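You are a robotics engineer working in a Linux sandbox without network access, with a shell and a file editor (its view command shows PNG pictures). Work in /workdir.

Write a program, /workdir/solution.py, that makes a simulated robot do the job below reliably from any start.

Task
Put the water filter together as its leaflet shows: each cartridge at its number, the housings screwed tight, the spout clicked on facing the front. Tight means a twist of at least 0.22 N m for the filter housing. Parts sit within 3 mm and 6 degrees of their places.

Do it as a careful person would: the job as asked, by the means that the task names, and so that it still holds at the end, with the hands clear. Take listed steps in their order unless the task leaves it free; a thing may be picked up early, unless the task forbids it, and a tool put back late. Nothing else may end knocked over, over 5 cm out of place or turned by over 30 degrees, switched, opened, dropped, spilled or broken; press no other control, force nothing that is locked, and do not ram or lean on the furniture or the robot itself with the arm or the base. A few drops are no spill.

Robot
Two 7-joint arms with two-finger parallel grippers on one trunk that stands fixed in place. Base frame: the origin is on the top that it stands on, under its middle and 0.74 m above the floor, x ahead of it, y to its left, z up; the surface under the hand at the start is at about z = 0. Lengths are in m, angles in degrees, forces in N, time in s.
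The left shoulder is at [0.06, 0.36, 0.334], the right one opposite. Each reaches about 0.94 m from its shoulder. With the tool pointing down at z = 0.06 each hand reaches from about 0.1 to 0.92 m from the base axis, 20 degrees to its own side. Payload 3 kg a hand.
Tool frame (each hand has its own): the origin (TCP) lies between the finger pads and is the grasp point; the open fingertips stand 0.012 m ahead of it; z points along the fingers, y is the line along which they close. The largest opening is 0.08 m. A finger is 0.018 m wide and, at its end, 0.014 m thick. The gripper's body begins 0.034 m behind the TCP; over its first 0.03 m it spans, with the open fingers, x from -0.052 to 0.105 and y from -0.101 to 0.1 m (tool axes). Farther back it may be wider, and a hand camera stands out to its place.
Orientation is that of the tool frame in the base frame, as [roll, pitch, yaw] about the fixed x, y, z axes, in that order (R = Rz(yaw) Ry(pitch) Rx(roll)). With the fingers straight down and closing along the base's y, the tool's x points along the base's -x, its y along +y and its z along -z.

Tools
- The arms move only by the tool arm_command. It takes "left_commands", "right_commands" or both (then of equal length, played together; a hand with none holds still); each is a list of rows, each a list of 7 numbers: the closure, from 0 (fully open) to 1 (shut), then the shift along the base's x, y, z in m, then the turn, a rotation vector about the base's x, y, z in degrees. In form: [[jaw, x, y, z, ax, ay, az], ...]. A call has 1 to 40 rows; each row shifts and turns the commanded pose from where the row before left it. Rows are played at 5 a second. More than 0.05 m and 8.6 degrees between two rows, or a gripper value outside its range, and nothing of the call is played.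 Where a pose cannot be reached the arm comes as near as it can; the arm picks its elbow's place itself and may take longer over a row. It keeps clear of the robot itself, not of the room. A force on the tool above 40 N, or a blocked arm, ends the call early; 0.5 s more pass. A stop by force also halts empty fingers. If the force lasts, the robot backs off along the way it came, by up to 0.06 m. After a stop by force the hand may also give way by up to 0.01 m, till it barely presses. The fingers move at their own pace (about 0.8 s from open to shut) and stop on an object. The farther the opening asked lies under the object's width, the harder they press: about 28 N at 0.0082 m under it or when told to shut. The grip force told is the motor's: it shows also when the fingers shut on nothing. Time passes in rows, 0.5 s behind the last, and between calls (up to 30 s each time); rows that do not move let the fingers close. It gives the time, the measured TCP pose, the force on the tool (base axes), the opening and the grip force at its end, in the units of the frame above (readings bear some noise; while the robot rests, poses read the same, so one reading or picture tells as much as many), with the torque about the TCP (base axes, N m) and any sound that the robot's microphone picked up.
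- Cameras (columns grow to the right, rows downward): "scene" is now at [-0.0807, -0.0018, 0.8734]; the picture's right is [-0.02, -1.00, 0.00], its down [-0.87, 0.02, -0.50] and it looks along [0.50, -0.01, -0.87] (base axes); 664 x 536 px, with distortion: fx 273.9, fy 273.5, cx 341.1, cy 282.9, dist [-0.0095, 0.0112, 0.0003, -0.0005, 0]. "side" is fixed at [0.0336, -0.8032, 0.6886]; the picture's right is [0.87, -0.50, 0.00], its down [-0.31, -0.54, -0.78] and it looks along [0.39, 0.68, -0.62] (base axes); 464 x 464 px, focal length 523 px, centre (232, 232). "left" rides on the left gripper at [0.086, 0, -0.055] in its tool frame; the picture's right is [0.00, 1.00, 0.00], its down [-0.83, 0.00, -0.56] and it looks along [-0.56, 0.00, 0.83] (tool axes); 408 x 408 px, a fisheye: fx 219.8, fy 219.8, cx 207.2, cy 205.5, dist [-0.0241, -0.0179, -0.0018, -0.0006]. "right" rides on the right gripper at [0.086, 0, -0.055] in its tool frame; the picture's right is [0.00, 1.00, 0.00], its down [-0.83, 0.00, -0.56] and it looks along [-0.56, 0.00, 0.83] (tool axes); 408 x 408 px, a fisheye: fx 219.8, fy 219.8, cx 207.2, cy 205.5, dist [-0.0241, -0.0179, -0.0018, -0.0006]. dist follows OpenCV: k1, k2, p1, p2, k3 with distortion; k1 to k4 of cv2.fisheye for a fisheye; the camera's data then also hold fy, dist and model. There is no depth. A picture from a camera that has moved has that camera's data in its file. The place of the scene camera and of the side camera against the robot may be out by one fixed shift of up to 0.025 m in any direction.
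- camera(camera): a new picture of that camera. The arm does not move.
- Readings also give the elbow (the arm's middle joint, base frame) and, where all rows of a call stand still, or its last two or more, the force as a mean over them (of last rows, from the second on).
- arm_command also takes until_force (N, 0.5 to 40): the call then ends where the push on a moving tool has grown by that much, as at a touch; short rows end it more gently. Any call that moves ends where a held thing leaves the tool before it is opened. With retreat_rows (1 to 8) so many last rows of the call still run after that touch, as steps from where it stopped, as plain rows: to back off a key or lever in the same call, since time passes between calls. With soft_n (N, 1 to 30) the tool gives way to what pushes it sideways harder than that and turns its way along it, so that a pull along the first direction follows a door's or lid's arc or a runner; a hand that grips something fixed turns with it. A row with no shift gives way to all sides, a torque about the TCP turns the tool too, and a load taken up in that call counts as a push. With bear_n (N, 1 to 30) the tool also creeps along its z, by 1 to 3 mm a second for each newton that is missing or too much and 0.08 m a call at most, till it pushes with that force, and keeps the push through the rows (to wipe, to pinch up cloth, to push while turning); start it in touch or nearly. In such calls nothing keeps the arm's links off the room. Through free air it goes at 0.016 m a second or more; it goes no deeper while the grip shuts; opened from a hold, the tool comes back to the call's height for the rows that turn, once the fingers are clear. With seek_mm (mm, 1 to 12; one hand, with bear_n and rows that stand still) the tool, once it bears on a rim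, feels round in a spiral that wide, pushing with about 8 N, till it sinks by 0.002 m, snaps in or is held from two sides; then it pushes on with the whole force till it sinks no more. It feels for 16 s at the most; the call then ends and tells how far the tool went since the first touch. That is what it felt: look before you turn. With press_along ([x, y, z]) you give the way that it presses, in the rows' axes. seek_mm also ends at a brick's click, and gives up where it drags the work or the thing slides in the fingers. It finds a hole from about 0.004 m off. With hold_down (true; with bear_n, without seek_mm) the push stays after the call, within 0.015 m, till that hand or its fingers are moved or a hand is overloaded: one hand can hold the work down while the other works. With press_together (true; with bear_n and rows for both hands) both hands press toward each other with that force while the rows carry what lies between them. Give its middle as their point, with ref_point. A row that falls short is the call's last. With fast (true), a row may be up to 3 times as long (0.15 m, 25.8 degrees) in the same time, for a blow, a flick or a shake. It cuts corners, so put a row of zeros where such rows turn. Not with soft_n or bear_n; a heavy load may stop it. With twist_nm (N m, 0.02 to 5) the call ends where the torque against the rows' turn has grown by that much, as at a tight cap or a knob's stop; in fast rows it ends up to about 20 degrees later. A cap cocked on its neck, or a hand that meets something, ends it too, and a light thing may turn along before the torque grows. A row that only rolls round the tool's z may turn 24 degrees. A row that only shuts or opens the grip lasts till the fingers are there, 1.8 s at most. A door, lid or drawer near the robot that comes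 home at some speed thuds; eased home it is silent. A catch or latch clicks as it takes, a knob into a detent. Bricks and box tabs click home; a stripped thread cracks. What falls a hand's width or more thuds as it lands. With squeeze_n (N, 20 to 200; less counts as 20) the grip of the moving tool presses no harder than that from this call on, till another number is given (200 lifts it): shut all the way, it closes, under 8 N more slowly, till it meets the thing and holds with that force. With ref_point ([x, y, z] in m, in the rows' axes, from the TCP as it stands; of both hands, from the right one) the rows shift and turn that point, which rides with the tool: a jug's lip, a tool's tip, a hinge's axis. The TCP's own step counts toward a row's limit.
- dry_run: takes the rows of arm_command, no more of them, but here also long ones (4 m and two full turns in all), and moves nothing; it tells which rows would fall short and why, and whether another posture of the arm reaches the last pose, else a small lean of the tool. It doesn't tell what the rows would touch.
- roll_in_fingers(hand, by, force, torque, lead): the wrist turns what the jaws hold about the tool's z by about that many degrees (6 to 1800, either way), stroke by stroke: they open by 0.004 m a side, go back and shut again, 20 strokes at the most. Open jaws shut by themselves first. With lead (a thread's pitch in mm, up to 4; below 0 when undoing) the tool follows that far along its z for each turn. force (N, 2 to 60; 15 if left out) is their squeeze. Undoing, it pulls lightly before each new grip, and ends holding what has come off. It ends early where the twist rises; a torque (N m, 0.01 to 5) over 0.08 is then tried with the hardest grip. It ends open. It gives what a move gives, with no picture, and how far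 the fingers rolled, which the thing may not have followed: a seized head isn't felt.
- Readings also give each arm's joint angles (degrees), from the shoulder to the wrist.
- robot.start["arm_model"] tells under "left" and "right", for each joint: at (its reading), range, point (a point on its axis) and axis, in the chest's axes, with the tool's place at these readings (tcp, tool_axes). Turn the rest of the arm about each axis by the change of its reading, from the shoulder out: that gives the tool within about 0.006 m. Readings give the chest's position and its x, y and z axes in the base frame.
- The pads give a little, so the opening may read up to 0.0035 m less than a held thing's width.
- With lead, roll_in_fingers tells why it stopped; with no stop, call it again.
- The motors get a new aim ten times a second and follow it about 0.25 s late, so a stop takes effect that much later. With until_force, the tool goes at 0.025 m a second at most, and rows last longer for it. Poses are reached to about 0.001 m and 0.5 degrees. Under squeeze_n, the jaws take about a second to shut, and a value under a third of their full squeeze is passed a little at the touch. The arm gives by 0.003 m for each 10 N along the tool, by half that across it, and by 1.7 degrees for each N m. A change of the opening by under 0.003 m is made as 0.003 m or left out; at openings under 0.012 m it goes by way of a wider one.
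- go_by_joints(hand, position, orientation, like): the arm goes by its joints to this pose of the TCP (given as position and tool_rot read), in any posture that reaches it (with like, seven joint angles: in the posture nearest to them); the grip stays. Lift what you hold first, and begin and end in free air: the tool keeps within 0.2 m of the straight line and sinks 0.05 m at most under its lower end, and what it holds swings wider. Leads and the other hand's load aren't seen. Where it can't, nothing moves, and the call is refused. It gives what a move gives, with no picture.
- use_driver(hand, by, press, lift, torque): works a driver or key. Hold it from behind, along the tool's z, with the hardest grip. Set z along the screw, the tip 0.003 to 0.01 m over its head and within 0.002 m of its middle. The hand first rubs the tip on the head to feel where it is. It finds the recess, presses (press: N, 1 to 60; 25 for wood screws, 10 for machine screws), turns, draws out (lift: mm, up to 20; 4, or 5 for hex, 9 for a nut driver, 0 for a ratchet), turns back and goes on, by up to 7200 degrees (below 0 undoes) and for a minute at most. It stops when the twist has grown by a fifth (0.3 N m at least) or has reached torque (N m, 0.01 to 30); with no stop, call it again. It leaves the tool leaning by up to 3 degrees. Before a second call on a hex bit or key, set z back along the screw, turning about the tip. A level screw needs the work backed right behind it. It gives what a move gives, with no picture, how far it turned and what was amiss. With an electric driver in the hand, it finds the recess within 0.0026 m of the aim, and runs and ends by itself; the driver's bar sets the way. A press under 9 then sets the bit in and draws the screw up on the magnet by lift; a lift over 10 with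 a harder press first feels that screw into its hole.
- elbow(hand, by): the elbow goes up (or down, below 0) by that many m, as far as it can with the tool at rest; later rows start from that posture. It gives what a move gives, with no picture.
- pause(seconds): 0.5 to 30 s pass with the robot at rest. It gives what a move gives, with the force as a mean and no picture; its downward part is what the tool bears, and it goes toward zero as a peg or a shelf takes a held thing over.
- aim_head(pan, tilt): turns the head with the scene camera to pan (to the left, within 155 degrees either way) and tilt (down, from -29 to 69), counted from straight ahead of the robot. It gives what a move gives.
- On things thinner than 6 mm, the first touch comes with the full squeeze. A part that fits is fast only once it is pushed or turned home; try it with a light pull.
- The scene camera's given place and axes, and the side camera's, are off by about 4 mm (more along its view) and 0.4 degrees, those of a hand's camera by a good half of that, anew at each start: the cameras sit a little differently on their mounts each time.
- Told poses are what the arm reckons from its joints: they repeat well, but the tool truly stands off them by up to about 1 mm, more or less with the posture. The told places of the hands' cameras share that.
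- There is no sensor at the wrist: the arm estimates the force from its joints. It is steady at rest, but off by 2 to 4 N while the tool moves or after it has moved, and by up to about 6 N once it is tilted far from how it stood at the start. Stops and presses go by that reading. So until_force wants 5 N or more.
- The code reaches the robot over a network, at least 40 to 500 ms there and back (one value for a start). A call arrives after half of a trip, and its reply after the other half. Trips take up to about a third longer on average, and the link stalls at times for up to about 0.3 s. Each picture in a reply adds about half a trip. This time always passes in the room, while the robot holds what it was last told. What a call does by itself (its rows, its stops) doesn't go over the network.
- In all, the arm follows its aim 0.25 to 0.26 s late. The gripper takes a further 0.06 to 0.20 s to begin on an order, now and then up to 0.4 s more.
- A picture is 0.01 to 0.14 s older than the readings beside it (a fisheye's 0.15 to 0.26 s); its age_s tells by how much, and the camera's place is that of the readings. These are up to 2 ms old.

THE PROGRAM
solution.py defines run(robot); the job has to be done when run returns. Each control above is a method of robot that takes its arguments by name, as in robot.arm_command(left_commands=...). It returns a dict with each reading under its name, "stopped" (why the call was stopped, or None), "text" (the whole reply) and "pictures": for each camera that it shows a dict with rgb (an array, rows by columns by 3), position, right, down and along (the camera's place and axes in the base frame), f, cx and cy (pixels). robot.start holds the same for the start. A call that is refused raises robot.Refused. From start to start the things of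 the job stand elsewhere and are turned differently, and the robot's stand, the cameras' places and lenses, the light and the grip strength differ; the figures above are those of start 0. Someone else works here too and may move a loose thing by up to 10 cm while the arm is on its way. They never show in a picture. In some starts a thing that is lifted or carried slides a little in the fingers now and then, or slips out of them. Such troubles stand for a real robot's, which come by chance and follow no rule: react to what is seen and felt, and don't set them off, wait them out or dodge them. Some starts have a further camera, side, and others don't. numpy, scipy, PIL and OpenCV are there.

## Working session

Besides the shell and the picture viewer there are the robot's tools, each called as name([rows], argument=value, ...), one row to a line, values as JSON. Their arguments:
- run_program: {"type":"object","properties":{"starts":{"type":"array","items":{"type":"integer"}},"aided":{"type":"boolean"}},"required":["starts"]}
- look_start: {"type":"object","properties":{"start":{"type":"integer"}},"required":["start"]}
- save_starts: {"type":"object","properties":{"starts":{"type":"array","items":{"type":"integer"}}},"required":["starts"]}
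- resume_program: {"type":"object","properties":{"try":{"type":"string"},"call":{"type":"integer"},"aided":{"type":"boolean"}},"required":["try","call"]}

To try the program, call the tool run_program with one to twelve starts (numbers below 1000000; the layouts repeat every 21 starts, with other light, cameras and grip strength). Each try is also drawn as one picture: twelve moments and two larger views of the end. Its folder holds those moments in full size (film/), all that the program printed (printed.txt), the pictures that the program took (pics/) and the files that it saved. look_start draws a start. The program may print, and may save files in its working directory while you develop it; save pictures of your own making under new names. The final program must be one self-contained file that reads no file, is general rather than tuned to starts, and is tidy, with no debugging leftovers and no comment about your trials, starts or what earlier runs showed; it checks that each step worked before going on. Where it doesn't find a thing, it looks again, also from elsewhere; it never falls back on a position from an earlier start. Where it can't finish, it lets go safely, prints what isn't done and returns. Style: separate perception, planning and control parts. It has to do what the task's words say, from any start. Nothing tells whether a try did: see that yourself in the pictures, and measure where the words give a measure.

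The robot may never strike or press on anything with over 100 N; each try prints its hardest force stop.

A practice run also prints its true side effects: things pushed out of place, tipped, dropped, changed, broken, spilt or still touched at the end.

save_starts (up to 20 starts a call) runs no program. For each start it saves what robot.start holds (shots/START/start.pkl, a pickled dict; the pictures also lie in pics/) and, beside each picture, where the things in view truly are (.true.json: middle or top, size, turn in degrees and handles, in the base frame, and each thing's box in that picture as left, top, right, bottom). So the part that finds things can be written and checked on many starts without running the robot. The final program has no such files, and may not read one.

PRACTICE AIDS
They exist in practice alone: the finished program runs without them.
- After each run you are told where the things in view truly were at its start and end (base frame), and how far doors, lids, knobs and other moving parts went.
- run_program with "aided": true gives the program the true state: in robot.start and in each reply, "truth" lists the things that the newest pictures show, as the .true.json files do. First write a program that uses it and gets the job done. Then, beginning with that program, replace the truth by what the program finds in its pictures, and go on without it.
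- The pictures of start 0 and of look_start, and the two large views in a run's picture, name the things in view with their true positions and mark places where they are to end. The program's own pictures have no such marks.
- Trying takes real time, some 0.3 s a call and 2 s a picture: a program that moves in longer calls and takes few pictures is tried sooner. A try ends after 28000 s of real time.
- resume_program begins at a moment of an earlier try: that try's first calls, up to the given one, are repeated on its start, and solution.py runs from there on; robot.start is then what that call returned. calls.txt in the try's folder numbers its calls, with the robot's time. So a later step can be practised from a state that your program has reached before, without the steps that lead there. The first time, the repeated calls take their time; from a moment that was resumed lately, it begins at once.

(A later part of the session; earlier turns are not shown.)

```bash
cd /workdir; cat src/a_geometry.py src/b_things.py src/c_robot.py
```

```text
"""Assembles the water filter: rings, cartridges, caps, housings, spout.

The file has five parts: geometry, the models of things and robot, perception, planning and control,
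followed by the job itself. Lengths are in metres, angles in degrees, poses are 4 x 4 matrices.
"""
import contextlib
import copy
import functools
import itertools

import cv2
import numpy as np
from scipy.spatial import ConvexHull
from scipy.spatial.transform import Rotation

HANDS = ("left", "right")
X, Y, Z = np.eye(3)


class Setback(Exception):
    """A step did not work out; it may be tried again."""


class Lost(Setback):
    """Something is not where it was believed to be, so the table has to be looked over again."""


class Barred(Setback):
    """An arm cannot get where it was meant to go."""


# ======================================================================================
# Geometry
# ======================================================================================

def shift(*offset):
    pose = np.eye(4)
    pose[:3, 3] = np.ravel(offset)
    return pose


def turn(axis, degrees=1.0):
    pose = np.eye(4)
    pose[:3, :3] = Rotation.from_rotvec(np.multiply(axis, degrees), degrees=True).as_matrix()
    return pose


def frame(position, axes):
    pose = shift(position)
    pose[:3, :3] = axes
    return pose


def inverse(pose):
    return frame(-pose[:3, 3] @ pose[:3, :3], pose[:3, :3].T)


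def carry(pose, points):
    """Points moved by one pose, or by each of a stack of poses."""
    offset = pose[:3, 3] if pose.ndim == 2 else pose[:, None, :3, 3]
    return points @ np.swapaxes(pose[..., :3, :3], -1, -2) + offset


def length(vectors):
    return np.sqrt(np.einsum("...i,...i", vectors, vectors))


def unit(vectors):
    return vectors / (length(vectors)[..., None] + 1e-12)


def angle_between(a, b):
    return np.degrees(np.arccos(np.clip(unit(a) @ unit(b), -1, 1)))


def heading(vector):
    return np.degrees(np.arctan2(vector[1], vector[0]))


def rotation_vectors(rotations):
    """Axis times angle, in radians, for a stack of rotation matrices."""
    sines = (rotations[:, (2, 0, 1), (1, 2, 0)] - rotations[:, (1, 2, 0), (2, 0, 1)]) / 2
    return unit(sines) * np.arctan2(length(sines), (np.trace(rotations, axis1=1, axis2=2) - 1) / 2)[:, None]


def step_between(start, goal):
    """Shift and rotation vector, in the base's axes, that lead from one pose to another."""
    rotation = Rotation.from_matrix(goal[:3, :3] @ start[:3, :3].T)
    return np.r_[goal[:3, 3] - start[:3, 3], rotation.as_rotvec(degrees=True)]


def stepped(pose, step):
    return frame(pose[:3, 3] + step[:3], turn(step[3:])[:3, :3] @ pose[:3, :3])


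def pointing_down(yaw, tilt=0.0):
    """Tool orientation: fingers down, then tilted about their closing line, then turned about z."""
    return turn(Z, yaw) @ turn(Y, 180 + tilt)


def ramp(values, start, end):
    """0 at start, 1 at end, level beyond."""
    return np.clip((values - start) / (end - start), 0, 1)


def ring_of(count):
    angles = np.arange(count) * 2 * np.pi / count
    return np.c_[np.cos(angles), np.sin(angles), np.zeros(count)]


class Block:
    def __init__(self, low, high, axes=np.eye(3)):
        self.middle, self.half, self.axes = np.add(low, high) / 2, np.abs(np.subtract(high, low)) / 2, axes

    def distance(self, points):
        excess = np.abs(points @ self.axes - self.middle) - self.half
        deepest = np.maximum(np.maximum(excess[..., 0], excess[..., 1]), excess[..., 2])
        return length(np.maximum(excess, 0)) + np.minimum(deepest, 0)

    def skin(self):
        lattice = np.array(list(itertools.product(np.linspace(-1, 1, 9), repeat=3)))
        return (self.middle + self.half * lattice[(np.abs(lattice) == 1).sum(1) >= 2]) @ self.axes.T


class Drum:
    """An upright cylinder, or a tube where a bore is given."""

    def __init__(self, radius, bottom, top, at=(0.0, 0.0), bore=None):
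        self.radius, self.bottom, self.top, self.at, self.bore = radius, bottom, top, at, bore

    def distance(self, points):
        reach = np.hypot(points[..., 0] - self.at[0], points[..., 1] - self.at[1])
        side = reach - self.radius if self.bore is None else np.maximum(reach - self.radius, self.bore - reach)
        end = np.maximum(self.bottom - points[..., 2], points[..., 2] - self.top)
        return np.hypot(np.maximum(side, 0), np.maximum(end, 0)) + np.minimum(np.maximum(side, end), 0)

    def skin(self):
        return np.vstack([ring_of(16) * self.radius + (*self.at, z) for z in (self.bottom, self.top)])


class Rod:
    def __init__(self, start, end, radius):
        self.start, self.span, self.radius = np.array(start), np.subtract(end, start), radius

    def distance(self, points):
        offset = points - self.start
        share = np.clip(offset @ self.span / (self.span @ self.span), 0, 1)
        return length(offset - share[..., None] * self.span) - self.radius

    def skin(self):
        star = np.vstack([np.eye(3), -np.eye(3)]) * self.radius
        return np.vstack([self.start + star, self.start + self.span + star])


class Hull:
    def __init__(self, corners):
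        self.planes = np.unique(ConvexHull(corners).equations.round(6), axis=0)

    def distance(self, points):
        return (points @ self.planes[:, :3].T + self.planes[:, 3]).max(-1)


def nearest_surface(solids, points):
    return np.min([solid.distance(points) for solid in solids], axis=0)


# ======================================================================================
# Models of the things
# ======================================================================================

# Weights of red, green and blue under which a surface is brighter than what lies around it.
TONES = {"red": (1, -1, 0), "orange": (1, 0, -1), "wood": (1, 0, -1), "green": (-0.5, 1, -0.5), "blue": (-1, 0, 1),
         "white": (0.33, 0.33, 0.33), "black": (-0.33, -0.33, -0.33), "steel": (0, 0, 0)}
OUTLINE = np.dtype([("point", float, 3), ("tangent", float, 3), ("radius", float), ("side", float),
                    ("tone", float, 3), ("silhouette", bool)])


def outline(points, tangents, colour, radius=0.0, sides=(1, -1), silhouette=True):
    """Samples of a curve, thickened by a radius, whose borders show as edges in a picture."""
    samples = np.zeros((len(sides), len(points)), OUTLINE)
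    samples["point"], samples["tangent"], samples["radius"] = points, unit(np.asarray(tangents, float)), radius
    samples["side"], samples["tone"], samples["silhouette"] = np.array(sides)[:, None], TONES[colour], silhouette
    return samples.ravel()


def rim(radius, z, colour, rounding=0.0, at=(0.0, 0.0), count=32, **options):
    spokes = ring_of(count)
    return outline(spokes * (radius - rounding) + (*at, z), np.cross(Z, spokes), colour, rounding, **options)


def flanks(radius, bottom, top, colour, at=(0.0, 0.0)):
    count = max(2, round((top - bottom) / 0.005))
    return outline(np.linspace((*at, bottom), (*at, top), count), Z, colour, radius)


def border(corners, colour, spacing=0.005, closed=True, inset=0.003):
    """The straight edges of a flat patch whose corners run anticlockwise as seen by the camera."""
    corners, edges = np.array(corners, float), []
    for start, end in zip(corners, np.roll(corners, -1, 0) if closed else corners[1:]):
        along, count = unit(end - start), max(2, round(np.linalg.norm(end - start) / spacing))
        points = np.linspace(start + inset * along, end - inset * along, count)
        edges.append(outline(points, along, colour, sides=(1,), silhouette=False))
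    return np.concatenate(edges)


def rectangle(x, y, z, depth, width):
    return [(x + a * depth / 2, y + b * width / 2, z) for a, b in ((-1, -1), (1, -1), (1, 1), (-1, 1))]


def filling(radius, bottom, top, levels, at=(0.0, 0.0)):
    """Points inside an upright cylinder."""
    spokes = np.vstack([ring_of(6), np.zeros(3)]) * radius
    return np.vstack([spokes + (*at, z) for z in np.linspace(bottom, top, levels)])


def grid(xs, ys, z):
    return np.array([(x, y, z) for x in xs for y in ys])


class Kind:
    """What things of one sort have in common. The frame's origin is the middle of the foot, z points up."""

    def __init__(self, name, radius, height, solids, edges, colours, bounds=None, symmetric=True):
        self.name, self.radius, self.height, self.symmetric = name, radius, height, symmetric
        self.solids, self.edges, self.colours = solids, np.concatenate(edges), colours
        self.bounds = Block(*(bounds or ((-radius, -radius, 0), (radius, radius, height))))
        self.middle = np.array([0, 0, height / 2])
        self.weight = sum(max(weight, 0) for _, _, weight in colours)
        self.skin = np.vstack([solid.skin() for solid in solids])
        self.lying = shift(0, 0, radius) @ turn(Y, 90) @ shift(-self.middle)
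        self.inverted = shift(0, 0, height) @ turn(X, 180)


class Thing:
    def __init__(self, kind, pose):
        self.kind, self.pose = kind, pose

    @property
    def middle(self):
        return carry(self.pose, self.kind.middle)

    @property
    def lean(self):
        return angle_between(self.pose[:3, 2], Z)

    @property
    def floor(self):
        return carry(self.pose, self.kind.skin)[:, 2].min()

    @property
    def is_askew(self):
        return min(abs(self.lean - lean) for lean in (0, 90, SPOUT_LEAN, 180)) > 0.1

    def reversed(self):
        """The thing in the same place with its ends swapped."""
        return Thing(self.kind, self.pose @ self.kind.inverted)

    def distance(self, points):
        local = carry(inverse(self.pose), points)
        distance = self.kind.bounds.distance(local)
        near = distance < 0.06
        if near.any():
            distance[near] = nearest_surface(self.kind.solids, local[near])
        return distance

    def rests_on(self, other):
        return other.distance(self.middle[None] * (1, 1, 0) + self.floor * Z)[0] < 0.008 < self.floor


DECK = 0.038
NECK_RADIUS, NECK_TOP, PEG_TOP = 0.0203, 0.054, 0.060
NECKS = [(0.0, 0.09), (0.0, 0.0), (0.0, -0.09)]
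NIPPLE, NIPPLE_TOP = (0.0, -0.155), 0.052
BODY_MIDDLE = -0.022
LABEL_X = -0.0408
RING_RADIUS, RING_WALL = 0.0235, 0.0025
REST_TOP = 0.018
SPOUT_LEAN = 94
NUMBER_TOP = np.array([0.056, 0.058, 0.06, 0.062])
LEAFLET_AXES = turn(Y, 27)[:3, :3]
SPOUT_TUBE = np.array([(-0.011, 0, 0.051), (-0.03, 0, 0.055), (-0.043, 0, 0.058), (-0.054, 0, 0.055),
                       (-0.058, 0, 0.049), (-0.06, 0, 0.04)])


def base_kind():
    """Its origin lies under the middle neck; the labels face -x."""
    raised = [Drum(NECK_RADIUS, DECK, NECK_TOP, at, bore=0.0175) for at in NECKS]
    raised += [Drum(0.005, DECK, PEG_TOP, at) for at in NECKS] + [Drum(0.005, DECK, NIPPLE_TOP, NIPPLE)]
    low, high = (-0.055, BODY_MIDDLE - 0.16, 0), (0.055, BODY_MIDDLE + 0.16, DECK)
    inlet = Block((-0.008, high[1], 0.01), (0.008, high[1] + 0.014, 0.028))
    edges = [border(rectangle(0, BODY_MIDDLE, DECK - 0.003, 0.1096, 0.3196), "white", 0.012, inset=0.01),
             border(rectangle(LABEL_X, NECKS[1][1], DECK, 0.0162, 0.0366), "green", 0.003),
             border(rectangle(LABEL_X, NECKS[2][1], DECK, 0.0162, 0.0366), "black", 0.003)]
    edges += [rim(0.0175, NECK_TOP, "black", at=at, sides=(1,), silhouette=False) for at in NECKS]
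    colours = [("white", grid((0.045,), np.linspace(-0.17, 0.13, 11), DECK), 1),
               ("white", grid((-0.04, 0), (-0.172, -0.13, -0.045, 0.045, 0.128), DECK), 1),
               ("green", grid((LABEL_X,), NECKS[1][1] + np.array([-0.012, 0.012]), DECK), 0.5),
               ("white", grid((LABEL_X,), NECKS[2][1] + np.array([-0.013, 0.013]), DECK), -0.5),
               ("white", grid((-0.085, 0.085), np.linspace(-0.17, 0.13, 7), 0.02), -0.5)]
    return Kind("base", 0.19, PEG_TOP, [Block(low, high), inlet] + raised, edges, colours,
                bounds=(low, (0.055, high[1] + 0.014, PEG_TOP)), symmetric=False)


def leaflet_kind():
    """Its origin is the middle of its lower edge; the printed face looks along -x."""
    def on_face(across, up):
        return grid((0,), across, 0) + up * LEAFLET_AXES[:, 2]

    solids = [Block((0, -0.21, 0), (0.012, 0.21, 0.297), LEAFLET_AXES), Block((0.12, -0.21, 0), (0.195, 0.21, 0.25))]
    corners = np.vstack([on_face((0.21,), 0.12), on_face((0.21, -0.21), 0), on_face((-0.21,), 0.12)])
    across = np.linspace(-0.195, 0.195, 9)
    colours = [("white", np.vstack([on_face(across, up) for up in (0.01, 0.04, 0.08)]), 1),
               ("white", grid((-0.02,), across, 0), -0.6), ("white", grid((0.0, 0.02), (-0.235, 0.235), 0), -0.4)]
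    return Kind("leaflet", 0.22, 0.265, solids, [border(corners, "white", 0.015, closed=False, inset=0.01)], colours,
                bounds=((0, -0.21, 0), (0.195, 0.21, 0.265)), symmetric=False)


def rest_kind():
    solids = [Block((-0.105, -0.011, 0), (0.105, 0.011, REST_TOP))]
    solids += [Block((x - 0.008, -0.035, 0), (x + 0.008, 0.035, 0.008)) for x in (-0.095, 0.095)]
    colours = [("wood", grid(np.linspace(-0.1, 0.1, 17), (-0.005, 0.005), REST_TOP), 1),
               ("wood", grid((-0.095, 0.095), (-0.028, 0.028), 0.006), 0.3)]
    return Kind("rest", 0.11, REST_TOP, solids, [border(rectangle(0, 0, REST_TOP, 0.21, 0.022), "wood", 0.01)], colours,
                bounds=((-0.105, -0.035, 0), (0.105, 0.035, REST_TOP)), symmetric=False)


def ring_kind():
    outer = RING_RADIUS + RING_WALL
    return Kind("ring", outer, 2 * RING_WALL, [Drum(outer, 0, 2 * RING_WALL, bore=RING_RADIUS - RING_WALL)],
                [rim(outer, RING_WALL, "red", RING_WALL, silhouette=False)],
                [("red", ring_of(24) * RING_RADIUS + RING_WALL * Z, 1)])


def cartridge_kind(number, colour):
    radius, height = 0.0168, 0.095
    side = "steel" if colour == "white" else colour
    edges = [flanks(radius, 0.004, height - 0.004, side), rim(radius, 0, side), rim(radius, height, colour)]
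    edges += [rim(0.0065, z, "black", count=14, sides=(side,), silhouette=False) for z, side in ((height, 1), (0, -1))]
    around = np.vstack([ring_of(8) * 0.036 + z * Z for z in (0.01, height - 0.01)])
    colours = [(colour, filling(0.012, 0.006, height - 0.006, 6), 1), (colour, around, -0.8)]
    if colour == "white":
        colours.append((colour, ring_of(8) * 0.012 + height * Z, 1))
    return Kind(f"cartridge {number}", radius, height, [Drum(radius, 0, height)], edges, colours)


def cap_kind():
    radius, height = 0.0197, 0.014
    edges = [flanks(radius, 0.003, height - 0.003, "orange"), rim(radius, 0, "orange"), rim(radius, height, "orange")]
    return Kind("cap", radius, height, [Drum(radius, 0, height)], edges, [("orange", filling(0.016, 0.003, 0.011, 2), 1)])


def housing_kind():
    radius, band, height = 0.026, 0.025, 0.104
    solids = [Drum(radius, 0, 0.012), Drum(0.0235, 0, height), Drum(band, 0.076, 0.1)]
    edges = [rim(radius, 0, "blue"), flanks(radius, 0.002, 0.01, "blue"), flanks(band, 0.079, 0.097, "blue"),
             rim(band, 0.076, "blue", sides=(1,), silhouette=False), rim(band, 0.1, "blue"), rim(0.022, height, "blue")]
    colours = [("blue", filling(0.02, 0.08, 0.098, 3), 1), ("blue", ring_of(10) * 0.0235 + 0.006 * Z, 0.5),
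               ("glass", filling(0.016, 0.025, 0.06, 3), 0.5)]
    return Kind("housing", radius, height, solids, edges, colours)


def spout_kind():
    """Its tube points along -x."""
    solids = [Drum(0.0147, 0, 0.015), Drum(0.0108, 0, 0.063)]
    solids += [Rod(start, end, 0.00375) for start, end in zip(SPOUT_TUBE, SPOUT_TUBE[1:])]
    tube = np.vstack([np.linspace(start, end, 3, endpoint=False) for start, end in zip(SPOUT_TUBE, SPOUT_TUBE[1:])])
    edges = [rim(0.0147, 0, "steel", count=14), flanks(0.0147, 0.002, 0.012, "steel"), flanks(0.0108, 0.03, 0.058, "steel"),
             outline(tube, np.gradient(tube, axis=0), "steel", 0.00375)]
    edges += [rim(radius, z, "steel", count=18, sides=(1,), silhouette=False) for radius, z in ((0.0145, 0.0147), (0.0082, 0.0628))]
    colours = [("steel", np.vstack([filling(0.011, 0.004, 0.012, 2), filling(0.007, 0.025, 0.058, 3)]), 1),
               ("steel", tube[2:], 1), ("steel", grid((0.035, -0.085), (-0.02, 0.02), 0.01), -0.5)]
    return Kind("spout", 0.015, 0.063, solids, edges, colours,
                bounds=((-0.064, -0.015, 0), (0.015, 0.015, 0.063)), symmetric=False)


BASE, LEAFLET, REST, RING, CAP, HOUSING, SPOUT = (
    base_kind(), leaflet_kind(), rest_kind(), ring_kind(), cap_kind(), housing_kind(), spout_kind())
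LYING_SPOUTS = [shift(0, 0, 0.0128) @ turn(X, side * SPOUT_LEAN) @ shift(-SPOUT.middle) for side in (1, -1)]
CARTRIDGES = [cartridge_kind(number + 1, colour) for number, colour in enumerate(("white", "green", "black"))]


class Seat:
    """Where a part belongs, in the base's frame, and from how far above it the part begins to engage."""

    def __init__(self, name, kind, at, floor, entry):
        self.name, self.kind, self.pose, self.entry = name, kind, shift(*at, floor), entry - floor


CARTRIDGE_TOP, CAP_TOP, THREAD_LENGTH, THREAD_PITCH = 0.133, 0.139, 0.009, 0.003
SEATS = ([Seat(f"ring {n}", RING, at, DECK, PEG_TOP) for n, at in enumerate(NECKS, 1)]
         + [Seat(kind.name, kind, at, DECK, PEG_TOP) for kind, at in zip(CARTRIDGES, NECKS)]
         + [Seat(f"cap {n}", CAP, at, CAP_TOP - CAP.height, CARTRIDGE_TOP) for n, at in enumerate(NECKS, 1)]
         + [Seat(f"housing {n}", HOUSING, at, DECK + RING.height, CAP_TOP) for n, at in enumerate(NECKS, 1)]
         + [Seat("spout", SPOUT, NIPPLE, DECK, NIPPLE_TOP)])


# ======================================================================================
# Model of the robot
# ======================================================================================

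def row_of_balls(start, end, radius, count):
    return np.c_[np.linspace(start, end, count), np.full(count, radius)]


HAND_BALLS = np.vstack(
    [row_of_balls((x, -0.09, -0.045), (x, 0.09, -0.045), 0.012, 11) for x in (-0.011, 0.011)]
    + [row_of_balls((0, -0.076, -0.075), (0, 0.076, -0.075), 0.029, 7),
       row_of_balls((0, -0.06, -0.125), (0, 0.06, -0.125), 0.028, 2),
       row_of_balls((0.04, 0, -0.088), (0.075, 0, -0.075), 0.014, 3),
       row_of_balls((0.095, 0, -0.061), (0.095, 0, -0.061), 0.02, 1)]
    + [row_of_balls((-0.041, y, -0.054), (-0.041, y, -0.074), 0.013, 2) for y in (-0.008, 0.008)])
COARSE_HAND = np.vstack([row_of_balls((0, -0.076, -0.06), (0, 0.076, -0.06), 0.028, 5),
                         row_of_balls((0, -0.07, -0.105), (0, 0.07, -0.105), 0.03, 2),
                         [(-0.036, 0, -0.062, 0.022), (0.055, 0, -0.083, 0.018), (0.095, 0, -0.061, 0.02)]])
FINGER_BALLS = np.array([(x, y, z, 0.005) for x in (-0.0045, 0.0045)
                         for y, z in ((0.005, 0.007), (0.0115, 0.007), (0.005, -0.002), (0.014, -0.003),
                                      (0.007, -0.011), (0.019, -0.012), (0.025, -0.021), (0.014, -0.022))])
PEDESTAL = np.vstack([ring_of(12) * 0.073, ring_of(12) * 0.06 + 0.14 * Z, grid((-0.15,), (-0.05, 0.05), 0.09)]
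                     + [grid((x,), (-y, y), z) for x, y in ((0.008, 0.094), (-0.008, 0.095), (-0.15, 0.07))
                        for z in (0, 0.014)])
POST = [Drum(0.05, 0, 0.06), Block((-0.11, -0.028, 0.06), (0.075, 0.028, 0.115)),
        Rod((0, 0, 0.1), (-0.1, 0, 0.85), 0.018), Rod((-0.1, 0, 0.8), (-0.1, 0, 0.9), 0.09)]

STAND_BALLS = np.vstack([row_of_balls((0, 0, 0.02), (0, 0, 0.14), 0.075, 3), row_of_balls((-0.08, 0, 0.04), (-0.08, 0, 0.04), 0.09, 1)]
                        + [row_of_balls((0, y, 0.005), (-0.06, y, 0.005), 0.028, 3) for y in (-0.075, 0.075)])
POST_BALLS = np.vstack([row_of_balls((0, 0, 0.01), (0, 0, 0.05), 0.058, 2), row_of_balls((-0.1, 0, 0.1), (0.06, 0, 0.1), 0.035, 6),
                        row_of_balls((0, 0, 0.1), (-0.06, 0, 0.55), 0.025, 15)])


def finger_balls(gap):
    one = FINGER_BALLS + (0, gap / 2, 0, 0)
    return np.vstack([one, one * (1, -1, 1, 1)])


class Arm:
    """Kinematics of one arm, and its body as a set of balls."""

    def __init__(self, hand, start):
        model = start["arm_model"][hand]
        chest = frame(start["chest position"], np.transpose(start["chest axes"]))
        self.axis = unit(np.array(model["axis"]) @ chest[:3, :3].T)
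        self.point = carry(chest, np.array(model["point"]))
        self.at = np.array(model["at"])
        self.low, self.high = np.transpose(model["range"])
        self.tool = chest @ frame(model["tcp"], Rotation.from_matrix(np.transpose(model["tool_axes"])).as_matrix())
        self.roll_sense = np.sign(self.axis[6] @ self.tool[:3, 2])
        self.skew = np.cross(np.eye(3), self.axis[:, None])
        self.shoulder = self.point[1]
        self.pedestal = Hull(PEDESTAL + self.shoulder * (1, 1, 0))
        self.link_of_ball, self.balls = self._body()

    def _body(self):
        shoulder, elbow, wrist, side = self.point[1], self.point[3], self.point[4], self.axis
        upper = unit(self.point[2] - shoulder)
        fore = side[4] * np.sign(side[4] @ (wrist - elbow))
        tcp, along = self.tool[:3, 3], self.tool[:3, 2]
        body = [(0, shoulder - 0.075 * side[1], 0.056), (0, shoulder - 0.03 * side[1], 0.06),
                (0, shoulder - 0.06 * Z - 0.04 * side[1], 0.058), (0, shoulder - 0.12 * Z, 0.06),
                (0, shoulder - 0.17 * Z, 0.06),
                (1, shoulder + 0.03 * side[1], 0.058), (1, shoulder + 0.075 * side[1], 0.056),
                (1, shoulder + 0.06 * upper + 0.04 * side[1], 0.058), (1, shoulder + 0.12 * upper, 0.058),
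                (1, shoulder + 0.17 * upper, 0.058),
                (2, shoulder + 0.22 * upper, 0.06), (2, shoulder + 0.26 * upper, 0.055),
                (2, elbow + 0.02 * side[3], 0.055), (2, elbow + 0.06 * side[3], 0.053),
                (3, elbow - 0.02 * side[3], 0.055), (3, elbow - 0.06 * side[3], 0.053),
                (3, wrist - 0.33 * fore, 0.055), (3, wrist - 0.28 * fore, 0.057),
                (4, wrist - 0.22 * fore, 0.056), (4, wrist - 0.18 * fore + 0.04 * side[5], 0.046),
                (4, wrist - 0.125 * fore + 0.068 * side[5], 0.042), (4, wrist - 0.065 * fore + 0.078 * side[5], 0.044),
                (4, wrist + 0.03 * side[5], 0.052), (4, wrist + 0.08 * side[5], 0.05),
                (5, wrist - 0.008 * side[5], 0.052), (5, tcp - 0.245 * along, 0.047), (5, tcp - 0.2 * along, 0.047),
                (6, tcp - 0.165 * along, 0.046), (6, tcp - 0.135 * along, 0.046)]
        return np.array([b[0] for b in body]), np.array([[*b[1], b[2]] for b in body])

    def links(self, joints):
        angle = np.radians(np.atleast_2d(joints) - self.at)[..., None, None]
        rotation = np.eye(3) + np.sin(angle) * self.skew + (1 - np.cos(angle)) * (self.skew @ self.skew)
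        links = np.zeros(rotation.shape[:2] + (4, 4))
        links[..., :3, :3], links[..., 3, 3] = rotation, 1
        links[..., :3, 3] = self.point - (rotation @ self.point[..., None])[..., 0]
        for joint in range(1, 7):
            links[:, joint] = links[:, joint - 1] @ links[:, joint]
        return links

    def tool_poses(self, joints):
        return self.links(joints)[:, 6] @ self.tool

    def placed_balls(self, joints, tool_balls):
        """Middles (postures x balls x 3) and radii of the arm's balls, followed by those that ride on the tool."""
        links = self.links(joints)
        placed = [carry(links[:, link], self.balls[self.link_of_ball == link, :3]) for link in range(7)]
        placed.append(carry(links[:, 6] @ self.tool, tool_balls[:, :3]))
        return np.concatenate(placed, axis=1), np.r_[self.balls[:, 3], tool_balls[:, 3]]

    def solve(self, goals, joints, rounds=30, margin=5.0):
        """Postures that reach the goals by the least joint motion from the given ones, and which of them do."""
        solutions = np.array(np.atleast_2d(joints), float)
        goals = np.broadcast_to(goals, (len(solutions), 4, 4))
        low, high = self.low + margin, self.high - margin
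        open_cases, misses = np.arange(len(solutions)), np.zeros(len(solutions))
        for _ in range(rounds):
            joints = solutions[open_cases]
            links = self.links(joints)
            tool = links[:, 6] @ self.tool
            twist = rotation_vectors(goals[open_cases, :3, :3] @ tool[:, :3, :3].transpose(0, 2, 1))
            error = np.c_[goals[open_cases, :3, 3] - tool[:, :3, 3], 0.3 * twist]
            misses[open_cases] = size = np.linalg.norm(error, axis=1)
            axes = (links[..., :3, :3] @ self.axis[..., None])[..., 0]
            points = (links[..., :3, :3] @ self.point[..., None])[..., 0] + links[..., :3, 3]
            jacobian = np.concatenate([np.cross(axes, tool[:, None, :3, 3] - points), 0.3 * axes], -1)
            pull = (jacobian @ error[..., None])[..., 0]
            jacobian *= ~((joints <= low) & (pull < 0) | (joints >= high) & (pull > 0))[..., None]
            normal = jacobian.transpose(0, 2, 1) @ jacobian + (1e-5 + 0.05 * size ** 2)[:, None, None] * np.eye(6)
            change = np.degrees(jacobian @ np.linalg.solve(normal, error[..., None]))[..., 0]
            change *= np.minimum(1, 25 / (np.abs(change).max(1, keepdims=True) + 1e-9))
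            solutions[open_cases] = np.clip(joints + change, low, high)
            open_cases = open_cases[size > 3e-4]
            if not len(open_cases):
                break
        return solutions, misses < 1e-3
```

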